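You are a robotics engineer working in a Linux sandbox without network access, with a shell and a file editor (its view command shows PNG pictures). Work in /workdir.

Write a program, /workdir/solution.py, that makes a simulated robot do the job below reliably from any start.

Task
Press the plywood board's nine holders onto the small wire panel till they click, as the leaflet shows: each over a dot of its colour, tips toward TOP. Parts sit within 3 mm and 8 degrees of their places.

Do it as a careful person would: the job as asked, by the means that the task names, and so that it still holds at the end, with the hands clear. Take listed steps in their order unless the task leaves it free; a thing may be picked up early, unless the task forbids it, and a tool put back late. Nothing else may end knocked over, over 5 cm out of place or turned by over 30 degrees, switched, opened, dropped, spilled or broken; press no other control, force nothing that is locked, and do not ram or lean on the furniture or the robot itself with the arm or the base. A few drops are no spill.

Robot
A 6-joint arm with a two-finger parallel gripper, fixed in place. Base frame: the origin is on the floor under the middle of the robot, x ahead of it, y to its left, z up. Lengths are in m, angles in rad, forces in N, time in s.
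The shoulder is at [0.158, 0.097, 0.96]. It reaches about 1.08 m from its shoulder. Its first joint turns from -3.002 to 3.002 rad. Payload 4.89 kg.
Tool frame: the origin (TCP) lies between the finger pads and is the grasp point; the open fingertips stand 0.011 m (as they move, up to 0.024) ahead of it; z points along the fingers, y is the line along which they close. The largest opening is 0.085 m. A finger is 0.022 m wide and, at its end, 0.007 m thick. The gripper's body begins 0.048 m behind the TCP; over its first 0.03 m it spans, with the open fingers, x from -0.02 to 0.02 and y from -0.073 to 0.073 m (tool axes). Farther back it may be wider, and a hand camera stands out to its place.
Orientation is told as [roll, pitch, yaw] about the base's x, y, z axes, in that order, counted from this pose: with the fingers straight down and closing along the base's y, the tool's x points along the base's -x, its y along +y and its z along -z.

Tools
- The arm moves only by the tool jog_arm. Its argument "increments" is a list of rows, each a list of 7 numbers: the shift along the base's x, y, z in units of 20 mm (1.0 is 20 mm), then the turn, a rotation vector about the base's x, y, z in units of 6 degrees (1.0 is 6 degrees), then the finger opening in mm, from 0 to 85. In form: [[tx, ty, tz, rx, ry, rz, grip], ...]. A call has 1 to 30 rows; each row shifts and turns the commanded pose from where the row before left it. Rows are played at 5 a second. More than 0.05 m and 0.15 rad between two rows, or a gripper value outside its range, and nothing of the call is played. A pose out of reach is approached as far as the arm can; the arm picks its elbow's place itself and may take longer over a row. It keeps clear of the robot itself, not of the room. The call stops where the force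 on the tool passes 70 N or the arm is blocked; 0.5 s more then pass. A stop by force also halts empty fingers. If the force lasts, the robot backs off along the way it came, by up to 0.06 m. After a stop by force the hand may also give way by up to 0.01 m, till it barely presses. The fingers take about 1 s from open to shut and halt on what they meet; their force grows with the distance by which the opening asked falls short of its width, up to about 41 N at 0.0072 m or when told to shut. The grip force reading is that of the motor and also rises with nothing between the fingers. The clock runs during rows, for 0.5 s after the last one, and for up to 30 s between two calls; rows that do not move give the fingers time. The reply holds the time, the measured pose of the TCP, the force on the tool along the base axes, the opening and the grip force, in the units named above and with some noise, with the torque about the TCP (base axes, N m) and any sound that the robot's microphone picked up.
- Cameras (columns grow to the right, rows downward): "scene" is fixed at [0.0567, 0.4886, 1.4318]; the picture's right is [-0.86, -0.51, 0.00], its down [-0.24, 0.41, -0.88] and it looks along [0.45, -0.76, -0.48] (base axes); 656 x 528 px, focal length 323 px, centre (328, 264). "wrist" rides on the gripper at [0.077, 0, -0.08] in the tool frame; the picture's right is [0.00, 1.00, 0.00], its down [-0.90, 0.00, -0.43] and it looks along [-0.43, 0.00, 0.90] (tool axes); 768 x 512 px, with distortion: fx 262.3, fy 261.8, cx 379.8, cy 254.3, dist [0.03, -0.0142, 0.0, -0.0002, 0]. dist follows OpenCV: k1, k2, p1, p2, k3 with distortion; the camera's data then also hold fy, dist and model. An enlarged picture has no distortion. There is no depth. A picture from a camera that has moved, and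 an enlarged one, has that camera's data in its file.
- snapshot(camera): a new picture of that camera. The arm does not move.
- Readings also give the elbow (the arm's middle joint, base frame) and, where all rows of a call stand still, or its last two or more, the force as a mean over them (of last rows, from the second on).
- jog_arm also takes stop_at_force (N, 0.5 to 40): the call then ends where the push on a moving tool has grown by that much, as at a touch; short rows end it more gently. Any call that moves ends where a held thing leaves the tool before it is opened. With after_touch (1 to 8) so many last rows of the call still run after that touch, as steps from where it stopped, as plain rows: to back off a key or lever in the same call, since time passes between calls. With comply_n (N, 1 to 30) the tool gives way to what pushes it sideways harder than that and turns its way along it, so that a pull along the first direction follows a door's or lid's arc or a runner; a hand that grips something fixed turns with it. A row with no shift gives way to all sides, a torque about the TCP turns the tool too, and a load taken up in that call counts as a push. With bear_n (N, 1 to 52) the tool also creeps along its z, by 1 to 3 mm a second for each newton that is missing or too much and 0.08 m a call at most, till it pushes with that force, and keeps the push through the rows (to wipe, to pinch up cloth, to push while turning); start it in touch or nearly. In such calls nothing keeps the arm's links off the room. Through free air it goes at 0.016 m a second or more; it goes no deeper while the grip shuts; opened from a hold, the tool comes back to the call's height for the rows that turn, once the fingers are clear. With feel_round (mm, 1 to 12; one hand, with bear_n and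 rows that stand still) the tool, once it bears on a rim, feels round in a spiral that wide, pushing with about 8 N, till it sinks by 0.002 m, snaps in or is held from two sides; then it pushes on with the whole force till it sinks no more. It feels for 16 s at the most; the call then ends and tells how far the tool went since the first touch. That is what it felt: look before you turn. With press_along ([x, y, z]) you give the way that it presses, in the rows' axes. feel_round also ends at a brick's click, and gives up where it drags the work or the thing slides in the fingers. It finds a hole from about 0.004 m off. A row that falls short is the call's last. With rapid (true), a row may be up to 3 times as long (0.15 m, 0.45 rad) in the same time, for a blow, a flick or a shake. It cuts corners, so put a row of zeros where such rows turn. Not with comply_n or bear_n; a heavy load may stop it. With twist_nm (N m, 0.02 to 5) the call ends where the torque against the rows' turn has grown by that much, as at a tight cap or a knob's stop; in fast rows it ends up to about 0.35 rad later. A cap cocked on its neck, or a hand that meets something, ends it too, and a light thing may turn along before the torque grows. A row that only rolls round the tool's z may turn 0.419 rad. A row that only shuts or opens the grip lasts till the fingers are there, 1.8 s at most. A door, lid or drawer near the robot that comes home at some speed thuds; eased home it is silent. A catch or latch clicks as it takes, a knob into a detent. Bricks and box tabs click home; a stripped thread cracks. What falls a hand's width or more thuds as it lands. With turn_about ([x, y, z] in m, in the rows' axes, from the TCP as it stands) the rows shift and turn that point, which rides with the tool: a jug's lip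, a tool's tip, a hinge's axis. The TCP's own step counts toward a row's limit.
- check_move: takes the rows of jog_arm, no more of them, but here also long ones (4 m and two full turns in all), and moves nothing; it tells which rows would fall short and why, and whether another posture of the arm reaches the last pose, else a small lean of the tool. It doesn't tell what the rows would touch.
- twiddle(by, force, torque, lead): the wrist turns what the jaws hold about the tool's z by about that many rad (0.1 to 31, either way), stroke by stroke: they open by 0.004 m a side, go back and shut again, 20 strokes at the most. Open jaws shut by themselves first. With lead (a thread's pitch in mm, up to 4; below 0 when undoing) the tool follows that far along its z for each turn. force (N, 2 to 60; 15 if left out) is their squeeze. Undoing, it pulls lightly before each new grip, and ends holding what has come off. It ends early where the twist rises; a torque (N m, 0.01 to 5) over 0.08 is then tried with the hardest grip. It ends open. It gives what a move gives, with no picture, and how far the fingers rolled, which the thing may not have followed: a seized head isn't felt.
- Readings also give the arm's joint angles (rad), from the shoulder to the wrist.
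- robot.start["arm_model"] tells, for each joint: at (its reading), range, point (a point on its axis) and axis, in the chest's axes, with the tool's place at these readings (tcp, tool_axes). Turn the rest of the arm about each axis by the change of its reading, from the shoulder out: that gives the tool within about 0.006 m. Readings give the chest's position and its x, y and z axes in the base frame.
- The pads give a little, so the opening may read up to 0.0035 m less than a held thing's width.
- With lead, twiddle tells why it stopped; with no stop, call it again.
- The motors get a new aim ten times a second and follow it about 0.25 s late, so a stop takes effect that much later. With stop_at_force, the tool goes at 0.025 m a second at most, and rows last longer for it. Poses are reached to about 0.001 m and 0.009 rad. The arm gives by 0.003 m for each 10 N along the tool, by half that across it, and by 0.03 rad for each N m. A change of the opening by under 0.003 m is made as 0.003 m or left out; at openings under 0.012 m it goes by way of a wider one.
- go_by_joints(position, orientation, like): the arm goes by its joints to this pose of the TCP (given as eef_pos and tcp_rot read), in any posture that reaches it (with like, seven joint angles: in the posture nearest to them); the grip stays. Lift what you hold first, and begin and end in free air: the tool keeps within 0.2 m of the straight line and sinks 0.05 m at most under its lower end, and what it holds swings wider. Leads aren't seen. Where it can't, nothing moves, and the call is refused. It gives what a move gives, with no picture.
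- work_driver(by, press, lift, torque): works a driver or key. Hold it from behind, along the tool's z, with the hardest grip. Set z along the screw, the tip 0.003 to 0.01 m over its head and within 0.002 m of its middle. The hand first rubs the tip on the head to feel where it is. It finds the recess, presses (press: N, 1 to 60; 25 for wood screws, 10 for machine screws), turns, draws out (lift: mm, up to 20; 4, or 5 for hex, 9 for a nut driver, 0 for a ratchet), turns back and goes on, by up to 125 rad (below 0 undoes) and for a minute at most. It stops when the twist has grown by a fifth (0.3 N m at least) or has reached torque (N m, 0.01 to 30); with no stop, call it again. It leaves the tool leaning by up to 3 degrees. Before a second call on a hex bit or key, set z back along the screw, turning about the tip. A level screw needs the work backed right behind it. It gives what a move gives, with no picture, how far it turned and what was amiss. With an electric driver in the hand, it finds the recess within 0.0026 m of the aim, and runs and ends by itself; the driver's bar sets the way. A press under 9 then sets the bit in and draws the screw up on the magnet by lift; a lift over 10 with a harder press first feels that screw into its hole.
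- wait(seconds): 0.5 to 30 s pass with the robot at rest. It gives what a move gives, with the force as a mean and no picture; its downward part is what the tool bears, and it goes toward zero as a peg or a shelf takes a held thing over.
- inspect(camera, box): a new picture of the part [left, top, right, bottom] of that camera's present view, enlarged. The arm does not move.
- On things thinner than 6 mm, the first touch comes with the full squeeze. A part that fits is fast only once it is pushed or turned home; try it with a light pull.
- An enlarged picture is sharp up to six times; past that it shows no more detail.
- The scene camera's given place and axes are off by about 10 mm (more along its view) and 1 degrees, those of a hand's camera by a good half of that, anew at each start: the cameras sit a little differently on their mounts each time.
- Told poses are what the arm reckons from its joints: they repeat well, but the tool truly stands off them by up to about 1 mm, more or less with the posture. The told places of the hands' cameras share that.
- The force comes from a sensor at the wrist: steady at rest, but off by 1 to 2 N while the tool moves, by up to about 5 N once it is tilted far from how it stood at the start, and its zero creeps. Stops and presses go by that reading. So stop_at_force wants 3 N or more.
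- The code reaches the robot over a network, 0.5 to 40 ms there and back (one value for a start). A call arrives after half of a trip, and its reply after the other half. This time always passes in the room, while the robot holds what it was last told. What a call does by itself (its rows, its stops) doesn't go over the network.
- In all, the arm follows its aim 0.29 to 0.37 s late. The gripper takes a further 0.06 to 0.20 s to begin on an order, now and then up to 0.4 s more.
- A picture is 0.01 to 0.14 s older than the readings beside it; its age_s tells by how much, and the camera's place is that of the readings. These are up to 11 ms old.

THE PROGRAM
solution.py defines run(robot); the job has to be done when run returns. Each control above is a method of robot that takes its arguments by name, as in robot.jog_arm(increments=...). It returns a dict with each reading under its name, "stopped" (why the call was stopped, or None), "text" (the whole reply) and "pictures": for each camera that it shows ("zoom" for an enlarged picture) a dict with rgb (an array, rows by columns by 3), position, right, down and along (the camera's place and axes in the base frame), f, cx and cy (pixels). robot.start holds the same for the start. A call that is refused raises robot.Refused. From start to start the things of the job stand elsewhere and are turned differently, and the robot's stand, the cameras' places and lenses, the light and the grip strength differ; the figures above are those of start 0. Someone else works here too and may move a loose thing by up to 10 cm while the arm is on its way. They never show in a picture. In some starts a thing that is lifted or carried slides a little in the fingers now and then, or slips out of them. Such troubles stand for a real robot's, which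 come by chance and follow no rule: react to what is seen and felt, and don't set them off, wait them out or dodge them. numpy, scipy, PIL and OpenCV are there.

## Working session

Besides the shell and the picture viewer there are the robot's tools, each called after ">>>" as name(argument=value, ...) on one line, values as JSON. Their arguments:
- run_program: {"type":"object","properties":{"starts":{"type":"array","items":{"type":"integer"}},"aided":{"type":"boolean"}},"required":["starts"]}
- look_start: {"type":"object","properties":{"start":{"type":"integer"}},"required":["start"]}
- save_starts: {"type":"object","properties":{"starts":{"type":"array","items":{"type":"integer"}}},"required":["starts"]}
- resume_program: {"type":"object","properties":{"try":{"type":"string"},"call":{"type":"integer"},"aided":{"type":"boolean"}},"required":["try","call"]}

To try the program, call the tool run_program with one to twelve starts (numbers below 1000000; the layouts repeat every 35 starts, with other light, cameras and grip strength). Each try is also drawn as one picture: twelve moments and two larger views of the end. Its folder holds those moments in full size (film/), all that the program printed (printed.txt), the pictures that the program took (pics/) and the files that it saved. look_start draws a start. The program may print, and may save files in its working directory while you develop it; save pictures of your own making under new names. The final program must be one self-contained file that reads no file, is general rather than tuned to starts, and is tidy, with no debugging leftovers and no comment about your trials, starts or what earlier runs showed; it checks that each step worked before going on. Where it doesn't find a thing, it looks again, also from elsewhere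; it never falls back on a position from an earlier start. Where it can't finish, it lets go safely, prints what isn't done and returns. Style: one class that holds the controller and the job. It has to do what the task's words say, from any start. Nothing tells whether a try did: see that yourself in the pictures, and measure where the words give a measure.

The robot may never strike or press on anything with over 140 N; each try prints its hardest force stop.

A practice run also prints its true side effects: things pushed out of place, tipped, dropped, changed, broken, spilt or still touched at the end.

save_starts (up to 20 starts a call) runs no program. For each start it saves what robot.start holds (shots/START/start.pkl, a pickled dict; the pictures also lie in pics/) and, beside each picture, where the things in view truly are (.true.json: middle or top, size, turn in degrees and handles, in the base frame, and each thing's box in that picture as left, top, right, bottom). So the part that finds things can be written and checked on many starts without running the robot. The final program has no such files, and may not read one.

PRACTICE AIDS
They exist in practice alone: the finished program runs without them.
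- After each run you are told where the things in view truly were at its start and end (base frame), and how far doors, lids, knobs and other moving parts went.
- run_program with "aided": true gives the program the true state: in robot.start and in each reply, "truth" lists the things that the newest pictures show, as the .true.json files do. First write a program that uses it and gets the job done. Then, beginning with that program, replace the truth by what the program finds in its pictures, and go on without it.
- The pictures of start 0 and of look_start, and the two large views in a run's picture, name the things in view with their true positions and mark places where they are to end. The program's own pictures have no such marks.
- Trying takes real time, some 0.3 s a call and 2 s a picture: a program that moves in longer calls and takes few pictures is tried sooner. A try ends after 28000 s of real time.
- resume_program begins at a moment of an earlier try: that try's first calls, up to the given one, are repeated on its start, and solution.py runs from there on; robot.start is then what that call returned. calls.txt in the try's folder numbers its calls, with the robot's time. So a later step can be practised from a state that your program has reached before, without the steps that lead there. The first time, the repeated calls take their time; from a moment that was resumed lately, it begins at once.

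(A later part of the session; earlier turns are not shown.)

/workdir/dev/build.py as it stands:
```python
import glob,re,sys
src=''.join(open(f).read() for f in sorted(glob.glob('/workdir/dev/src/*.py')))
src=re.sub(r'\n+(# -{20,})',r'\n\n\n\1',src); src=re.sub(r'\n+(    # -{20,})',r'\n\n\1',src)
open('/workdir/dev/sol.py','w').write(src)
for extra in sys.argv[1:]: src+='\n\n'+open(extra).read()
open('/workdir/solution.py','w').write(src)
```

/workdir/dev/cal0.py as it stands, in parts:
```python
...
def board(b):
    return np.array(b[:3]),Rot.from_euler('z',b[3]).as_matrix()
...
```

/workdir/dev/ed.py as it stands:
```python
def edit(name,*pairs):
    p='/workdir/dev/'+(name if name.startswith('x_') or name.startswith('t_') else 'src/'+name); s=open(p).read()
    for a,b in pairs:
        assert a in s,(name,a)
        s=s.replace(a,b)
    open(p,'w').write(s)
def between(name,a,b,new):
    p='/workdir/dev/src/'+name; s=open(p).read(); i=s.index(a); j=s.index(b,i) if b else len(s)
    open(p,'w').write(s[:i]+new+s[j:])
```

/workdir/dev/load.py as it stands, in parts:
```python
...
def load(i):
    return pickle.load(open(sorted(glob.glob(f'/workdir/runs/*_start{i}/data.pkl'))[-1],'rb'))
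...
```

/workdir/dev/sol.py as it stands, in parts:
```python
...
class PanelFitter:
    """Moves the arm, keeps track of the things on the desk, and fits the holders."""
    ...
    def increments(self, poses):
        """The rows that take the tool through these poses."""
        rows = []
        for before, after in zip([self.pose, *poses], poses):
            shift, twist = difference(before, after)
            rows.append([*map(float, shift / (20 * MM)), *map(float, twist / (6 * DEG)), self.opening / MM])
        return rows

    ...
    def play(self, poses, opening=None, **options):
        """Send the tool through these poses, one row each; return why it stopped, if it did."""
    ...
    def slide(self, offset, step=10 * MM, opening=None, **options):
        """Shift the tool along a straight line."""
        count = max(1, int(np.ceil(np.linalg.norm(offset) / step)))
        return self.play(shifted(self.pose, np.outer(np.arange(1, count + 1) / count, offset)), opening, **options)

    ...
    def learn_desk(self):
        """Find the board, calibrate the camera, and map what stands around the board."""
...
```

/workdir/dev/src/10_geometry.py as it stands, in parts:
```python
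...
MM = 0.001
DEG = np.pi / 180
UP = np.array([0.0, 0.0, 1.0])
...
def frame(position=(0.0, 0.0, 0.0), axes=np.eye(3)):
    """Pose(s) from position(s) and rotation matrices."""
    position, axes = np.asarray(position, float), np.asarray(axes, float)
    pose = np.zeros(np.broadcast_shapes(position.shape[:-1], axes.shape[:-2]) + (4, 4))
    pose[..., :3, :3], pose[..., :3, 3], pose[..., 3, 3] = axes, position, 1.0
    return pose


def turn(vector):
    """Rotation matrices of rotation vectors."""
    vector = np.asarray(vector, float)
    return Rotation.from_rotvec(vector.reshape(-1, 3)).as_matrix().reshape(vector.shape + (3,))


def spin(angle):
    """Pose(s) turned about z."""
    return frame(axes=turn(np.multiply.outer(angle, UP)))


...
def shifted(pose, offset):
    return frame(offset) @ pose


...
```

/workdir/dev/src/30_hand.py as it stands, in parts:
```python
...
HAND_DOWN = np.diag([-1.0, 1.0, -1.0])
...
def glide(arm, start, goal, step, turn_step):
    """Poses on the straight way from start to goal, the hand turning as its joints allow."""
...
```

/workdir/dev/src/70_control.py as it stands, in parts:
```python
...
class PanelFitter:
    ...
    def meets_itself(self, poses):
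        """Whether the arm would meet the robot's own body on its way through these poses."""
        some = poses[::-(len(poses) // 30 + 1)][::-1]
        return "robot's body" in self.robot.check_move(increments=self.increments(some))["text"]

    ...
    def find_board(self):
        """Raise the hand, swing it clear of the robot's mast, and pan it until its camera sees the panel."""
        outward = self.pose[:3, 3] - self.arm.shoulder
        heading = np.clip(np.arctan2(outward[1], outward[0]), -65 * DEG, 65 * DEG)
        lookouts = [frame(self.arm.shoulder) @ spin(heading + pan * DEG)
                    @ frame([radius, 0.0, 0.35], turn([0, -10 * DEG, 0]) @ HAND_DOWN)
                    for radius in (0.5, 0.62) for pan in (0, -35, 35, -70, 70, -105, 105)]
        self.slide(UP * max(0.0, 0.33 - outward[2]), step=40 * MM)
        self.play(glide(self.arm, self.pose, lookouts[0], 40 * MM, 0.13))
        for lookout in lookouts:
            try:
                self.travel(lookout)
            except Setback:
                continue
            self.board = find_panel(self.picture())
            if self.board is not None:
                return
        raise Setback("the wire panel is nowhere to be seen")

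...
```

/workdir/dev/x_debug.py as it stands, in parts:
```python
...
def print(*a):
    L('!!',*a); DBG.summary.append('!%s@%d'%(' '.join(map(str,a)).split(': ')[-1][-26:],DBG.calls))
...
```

>>> run_program(starts=[40,35,75,41,48,53], aided=true)

```text
start 40: the program ran to its end; ended at 6 s after 6 calls; force stops 0; side effects: none; picture: runs/031_start40/film.png
truly, at the start (base frame, m): caliper sleeve middle [0.574, -0.589, 0.869], turned 121.0 degrees; pliers fork middle [0.253, -0.754, 0.877], turned 133.0 degrees; long clip hook middle [0.509, -0.477, 0.877], turned -29.0 degrees; long clip hook middle [0.176, -0.658, 0.868], turned -130.0 degrees; pen loop middle [0.237, -0.875, 0.879], turned 50.0 degrees; pen loop middle [0.588, -0.465, 0.878], turned -166.0 degrees; short clip hook middle [0.651, -0.5, 0.869], turned 53.0 degrees; short clip hook middle [0.204, -0.77, 0.878], turned 123.0 degrees; short clip hook middle [0.153, -0.79, 0.878], turned -94.0 degrees
truly, at the end (base frame, m): caliper sleeve middle [0.574, -0.589, 0.869], turned 121.0 degrees; pliers fork middle [0.253, -0.754, 0.877], turned 133.0 degrees; long clip hook middle [0.509, -0.477, 0.877], turned -29.0 degrees; long clip hook middle [0.176, -0.658, 0.868], turned -130.0 degrees; pen loop middle [0.237, -0.875, 0.879], turned 50.0 degrees; pen loop middle [0.588, -0.465, 0.878], turned -166.0 degrees; short clip hook middle [0.651, -0.5, 0.869], turned 53.0 degrees; short clip hook middle [0.204, -0.77, 0.878], turned 123.0 degrees; short clip hook middle [0.153, -0.79, 0.878], turned -94.0 degrees
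seated 0 real 6 calls 6 rss 110 !anel is nowhere to be seen@2 !anel is nowhere to be seen@4 !anel is nowhere to be seen@6 !ook), 9 (short clip hook).@6

start 35: the program ran to its end; ended at 1367 s after 861 calls; force stops 0; side effects: none; picture: runs/031_start35/film.png
truly, at the start (base frame, m): caliper sleeve middle [0.725, 0.212, 0.878], turned -104.0 degrees; pliers fork middle [0.638, -0.12, 0.872], turned 10.0 degrees; long clip hook middle [0.82, 0.208, 0.877], turned -120.0 degrees; long clip hook middle [0.688, -0.316, 0.873], turned -25.0 degrees; pen loop middle [0.76, -0.215, 0.878], turned 79.0 degrees; pen loop middle [0.867, 0.192, 0.869], turned 169.0 degrees; short clip hook middle [0.867, 0.157, 0.869], turned 91.0 degrees; short clip hook middle [0.867, -0.214, 0.869], turned 85.0 degrees; short clip hook middle [0.715, -0.282, 0.878], turned 116.0 degrees; small wire panel middle [0.751, -0.02, 0.879], turned -90.0 degrees; tool panel project board middle [0.755, -0.02, 0.876], turned -90.0 degrees; thick printed peg middle [0.905, 0.055, 0.875], turned -90.0 degrees; printed peg middle [0.92, 0.105, 0.875], turned -90.0 degrees; printed hook middle [0.931, -0.016, 0.864], turned -140.0 degrees
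truly, at the end (base frame, m): caliper sleeve middle [0.787, 0.09, 0.884], turned -90.0 degrees; pliers fork middle [0.787, 0.017, 0.894], turned -90.0 degrees; long clip hook middle [0.787, -0.129, 0.9], turned -90.0 degrees; long clip hook middle [0.787, -0.056, 0.9], turned -90.0 degrees; pen loop middle [0.751, 0.053, 0.889], turned -90.0 degrees; pen loop middle [0.751, -0.093, 0.889], turned 90.0 degrees; short clip hook middle [0.714, -0.02, 0.888], turned -90.0 degrees; short clip hook middle [0.714, -0.129, 0.888], turned -90.0 degrees; short clip hook middle [0.714, 0.09, 0.888], turned -90.0 degrees; small wire panel middle [0.751, -0.02, 0.879], turned -90.0 degrees; tool panel project board middle [0.755, -0.02, 0.876], turned -90.0 degrees; bench scale tare button middle [0.929, -0.255, 0.879], slid to -0.0 (shut 0.0, open 0.002); printed hook middle [0.931, -0.016, 0.864], turned -140.0 degrees; thick printed peg middle [0.905, 0.055, 0.875], turned -90.0 degrees; bench scale middle [1.015, -0.2, 0.869], turned -90.0 degrees; filament scrap middle [0.933, -0.328, 0.861], turned -60.0 degrees
truly, parts that move: bench scale tare button slides from 0 (shut) to 2 (open) mm: -0 at the start, -0 to -0 on the way, -0 at the end; printer file button slides from 0 (shut) to 2 (open) mm: -0 at the start, -0 to -0 on the way, -0 at the end; printer heat button slides from 0 (shut) to 2 (open) mm: -0 at the start, -0 to -0 on the way, -0 at the end; print bed slides from -32 (shut) to 32 (open) mm: -0 at the start, -0 to -0 on the way, -0 at the end
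seated 9 real 1630 calls 861 rss 486 blau blaS oral orau oraS greu greS grel greu greS blul bluu bluS bluD blul bluu bluS whiu whiS whil whiu whiS whil whiu whiS ! holders are pressed home.@861

start 75: the program ran to its end; ended at 1482 s after 921 calls; force stops 0; side effects: none; picture: runs/031_start75/film.png
truly, at the start (base frame, m): caliper sleeve middle [0.574, -0.589, 0.869], turned 121.0 degrees; pliers fork middle [0.253, -0.754, 0.877], turned 133.0 degrees; long clip hook middle [0.509, -0.477, 0.877], turned -29.0 degrees; long clip hook middle [0.176, -0.658, 0.868], turned -130.0 degrees; pen loop middle [0.237, -0.875, 0.879], turned 50.0 degrees; pen loop middle [0.588, -0.465, 0.878], turned -166.0 degrees; short clip hook middle [0.651, -0.5, 0.869], turned 53.0 degrees; short clip hook middle [0.204, -0.77, 0.878], turned 123.0 degrees; short clip hook middle [0.153, -0.79, 0.878], turned -94.0 degrees; small wire panel middle [0.376, -0.616, 0.879], turned -135.0 degrees; tool panel project board middle [0.378, -0.619, 0.876], turned -135.0 degrees
truly, at the end (base frame, m): caliper sleeve middle [0.479, -0.564, 0.884], turned 45.0 degrees; pliers fork middle [0.428, -0.616, 0.894], turned -135.0 degrees; long clip hook middle [0.376, -0.668, 0.9], turned -135.0 degrees; long clip hook middle [0.324, -0.719, 0.9], turned -135.0 degrees; pen loop middle [0.324, -0.668, 0.889], turned -135.0 degrees; pen loop middle [0.428, -0.564, 0.889], turned -135.0 degrees; short clip hook middle [0.273, -0.667, 0.888], turned -135.0 degrees; short clip hook middle [0.428, -0.513, 0.888], turned -135.0 degrees; short clip hook middle [0.35, -0.59, 0.888], turned -135.0 degrees; small wire panel middle [0.376, -0.616, 0.879],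 turned -135.0 degrees; tool panel project board middle [0.378, -0.619, 0.876], turned -135.0 degrees; bench scale tare button middle [0.335, -0.908, 0.879], slid to -0.0 (shut 0.0, open 0.002); printed hook middle [0.506, -0.74, 0.864], turned 175.0 degrees; thick printed peg middle [0.538, -0.672, 0.875], turned -135.0 degrees; filament scrap middle [0.287, -0.963, 0.861], turned -105.0 degrees; printed peg middle [0.583, -0.647, 0.875], turned -135.0 degrees
truly, parts that move: bench scale tare button slides from 0 (shut) to 2 (open) mm: -0 at the start, -0 to -0 on the way, -0 at the end
seated 9 real 1749 calls 921 rss 474 blal blau blaS orau oraS ~ !de out between the fingers@223 !PARK@223 ~ !de out between the fingers@226 !BY TOUCH@226 oraS ~ greu greS grel greu greS bluu bluS blul !slip@551 blul bluu bluS whiu whiS whil whiu whiS whil whiu whiS ! holders are pressed home.@921

start 41: the program ran to its end; ended at 1334 s after 808 calls; force stops 0; side effects: none; picture: runs/031_start41/film.png
truly, at the start (base frame, m): caliper sleeve middle [0.792, 0.22, 0.878], turned 160.0 degrees; pliers fork middle [0.829, -0.29, 0.877], turned 98.0 degrees; long clip hook middle [0.786, 0.292, 0.875], turned 81.0 degrees; long clip hook middle [0.92, -0.124, 0.868], turned 82.0 degrees; pen loop middle [0.741, -0.234, 0.878], turned -49.0 degrees; pen loop middle [0.875, 0.208, 0.878], turned -12.0 degrees; short clip hook middle [0.8, 0.26, 0.878], turned 50.0 degrees; short clip hook middle [0.787, -0.282, 0.878], turned 164.0 degrees; short clip hook middle [0.808, -0.215, 0.878], turned -115.0 degrees; small wire panel middle [0.801, -0.02, 0.879], turned -90.0 degrees; tool panel project board middle [0.805, -0.02, 0.876], turned -90.0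 degrees
truly, at the end (base frame, m): caliper sleeve middle [0.837, 0.089, 0.884], turned 90.0 degrees; pliers fork middle [0.837, 0.016, 0.894], turned -90.0 degrees; long clip hook middle [0.837, -0.057, 0.9], turned -90.0 degrees; long clip hook middle [0.837, -0.13, 0.9], turned -90.0 degrees; pen loop middle [0.801, 0.053, 0.889], turned -90.0 degrees; pen loop middle [0.801, -0.093, 0.889], turned -90.0 degrees; short clip hook middle [0.764, -0.13, 0.888], turned -90.0 degrees; short clip hook middle [0.764, -0.02, 0.888], turned -90.0 degrees; short clip hook middle [0.764, 0.089, 0.888], turned -90.0 degrees; small wire panel middle [0.801, -0.02, 0.879], turned -90.0 degrees; tool panel project board middle [0.805, -0.02, 0.876], turned -90.0 degrees; bench scale tare button middle [0.979, -0.255, 0.879], slid to -0.0 (shut 0.0, open 0.002); printed hook middle [0.981, -0.016, 0.864], turned -140.0 degrees; thick printed peg middle [0.955, 0.055, 0.875], turned -90.0 degrees; filament scrap middle [0.983, -0.328, 0.861], turned -60.0 degrees; printed peg middle [0.97, 0.105, 0.875], turned -90.0 degrees
truly, parts that move: bench scale tare button slides from 0 (shut) to 2 (open) mm: -0 at the start, -0 to -0 on the way, -0 at the end; printer file button slides from 0 (shut) to 2 (open) mm: -0 at the start, -0 to -0 on the way, -0 at the end; printer heat button slides from 0 (shut) to 2 (open) mm: -0 at the start, -0 to -0 on the way, -0 at the end
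seated 9 real 1560 calls 808 rss 474 blau blaS oral orau oraS greu greS grel whiu grel greu greS bluu bluS blul bluu bluS whiS whiu whiS whil whiu whiS ! holders are pressed home.@808

start 48: the program ran to its end; ended at 1359 s after 833 calls; force stops 0; side effects: none; picture: runs/031_start48/film.png
truly, at the start (base frame, m): caliper sleeve middle [0.868, 0.158, 0.869], turned -176.0 degrees; pliers fork middle [0.838, -0.124, 0.879], turned 28.0 degrees; long clip hook middle [0.747, 0.268, 0.877], turned 72.0 degrees; long clip hook middle [0.637, -0.127, 0.868], turned -93.0 degrees; pen loop middle [0.866, -0.058, 0.875], turned -151.0 degrees; pen loop middle [0.681, 0.363, 0.879], turned 96.0 degrees; short clip hook middle [0.68, 0.287, 0.878], turned 40.0 degrees; short clip hook middle [0.736, -0.103, 0.878], turned 124.0 degrees; short clip hook middle [0.779, -0.146, 0.878], turned 77.0 degrees; tool panel leaflet middle [0.804, -0.471, 0.993], turned -110.0 degrees
truly, at the end (base frame, m): caliper sleeve middle [0.787, 0.189, 0.884], turned 90.0 degrees; pliers fork middle [0.787, 0.116, 0.894], turned -90.0 degrees; long clip hook middle [0.787, 0.043, 0.9], turned -90.0 degrees; long clip hook middle [0.787, -0.03, 0.9], turned -90.0 degrees; pen loop middle [0.751, 0.153, 0.889], turned -90.0 degrees; pen loop middle [0.751, 0.007, 0.889], turned -90.0 degrees; short clip hook middle [0.714, 0.189, 0.888], turned -90.0 degrees; short clip hook middle [0.714, 0.08, 0.888], turned -90.0 degrees; short clip hook middle [0.714, -0.03, 0.888], turned -90.0 degrees; small wire panel middle [0.751, 0.08, 0.879], turned -90.0 degrees; tool panel project board middle [0.755, 0.08, 0.876], turned -90.0 degrees; bench scale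 tare button middle [0.929, -0.155, 0.879], slid to -0.0 (shut 0.0, open 0.002); printed hook middle [0.931, 0.084, 0.864], turned -140.0 degrees; thick printed peg middle [0.905, 0.155, 0.875], turned -90.0 degrees; filament scrap middle [0.933, -0.228, 0.861], turned -60.0 degrees; bench scale middle [1.015, -0.1, 0.869], turned -90.0 degrees
truly, parts that move: bench scale tare button slides from 0 (shut) to 2 (open) mm: -0 at the start, -0 to -0 on the way, -0 at the end; printer file button slides from 0 (shut) to 2 (open) mm: -0 at the start, -0 to -0 on the way, -0 at the end; print bed slides from -32 (shut) to 32 (open) mm: -0 at the start, -0 to -0 on the way, -0 at the end
seated 9 real 1594 calls 833 rss 486 blal blau blaS oral ! is no longer where it was@172 oral orau oraS greu greS grel greu greS bluu bluS blul bluu bluS whiu whiS whiu whiS whil whiu whiS ! holders are pressed home.@833

start 53: the program ran to its end; ended at 1346 s after 866 calls; force stops 0; side effects: none; picture: runs/031_start53/film.png
truly, at the start (base frame, m): caliper sleeve middle [0.815, 0.319, 0.878], turned 63.0 degrees; pliers fork middle [0.735, -0.155, 0.877], turned -169.0 degrees; long clip hook middle [0.688, 0.124, 0.868], turned -88.0 degrees; long clip hook middle [0.786, -0.118, 0.877], turned -122.0 degrees; pen loop middle [0.677, -0.115, 0.87], turned 125.0 degrees; pen loop middle [0.732, 0.397, 0.869], turned -73.0 degrees; short clip hook middle [0.867, 0.288, 0.878], turned -34.0 degrees; short clip hook middle [0.776, -0.192, 0.878], turned -172.0 degrees; short clip hook middle [0.917, -0.173, 0.869], turned 78.0 degrees; small wire panel middle [0.801, 0.08, 0.879], turned -90.0 degrees; tool panel project board middle [0.805,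 0.08, 0.876], turned -90.0 degrees
truly, at the end (base frame, m): caliper sleeve middle [0.837, 0.189, 0.884], turned 90.0 degrees; pliers fork middle [0.837, 0.116, 0.894], turned -90.0 degrees; long clip hook middle [0.837, -0.03, 0.9], turned -90.0 degrees; long clip hook middle [0.837, 0.043, 0.9], turned -90.0 degrees; pen loop middle [0.801, 0.153, 0.889], turned -90.0 degrees; pen loop middle [0.801, 0.007, 0.889], turned -90.0 degrees; short clip hook middle [0.764, 0.08, 0.888], turned -89.0 degrees; short clip hook middle [0.764, 0.19, 0.888], turned -90.0 degrees; short clip hook middle [0.764, -0.029, 0.888], turned -91.0 degrees; small wire panel middle [0.801, 0.08, 0.879], turned -90.0 degrees; tool panel project board middle [0.805, 0.08, 0.876], turned -90.0 degrees; printed hook middle [0.981, 0.084, 0.864], turned -140.0 degrees; thick printed peg middle [0.955, 0.155, 0.875], turned -90.0 degrees; filament scrap middle [0.983, -0.228, 0.861], turned -60.0 degrees; bench scale middle [1.065, -0.1, 0.869], turned -90.0 degrees; printed peg middle [0.97, 0.205, 0.875], turned -90.0 degrees
truly, parts that move: bench scale tare button slides from 0 (shut) to 2 (open) mm: -0 at the start, -0 to -0 on the way, -0 at the end; print bed slides from -32 (shut) to 32 (open) mm: -0 at the start, -0 to -0 on the way, -0 at the end; printer heat button slides from 0 (shut) to 2 (open) mm: -0 at the start, -0 to -0 on the way, -0 at the end
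seated 9 real 1597 calls 866 rss 465 blal blau blaS oral orau oraS greu greS grel greu greS bluu bluS blul bluu bluS whiu whiS whil whiu whiS whil whiu whiS !DOUBT@856 ! holders are pressed home.@866
```

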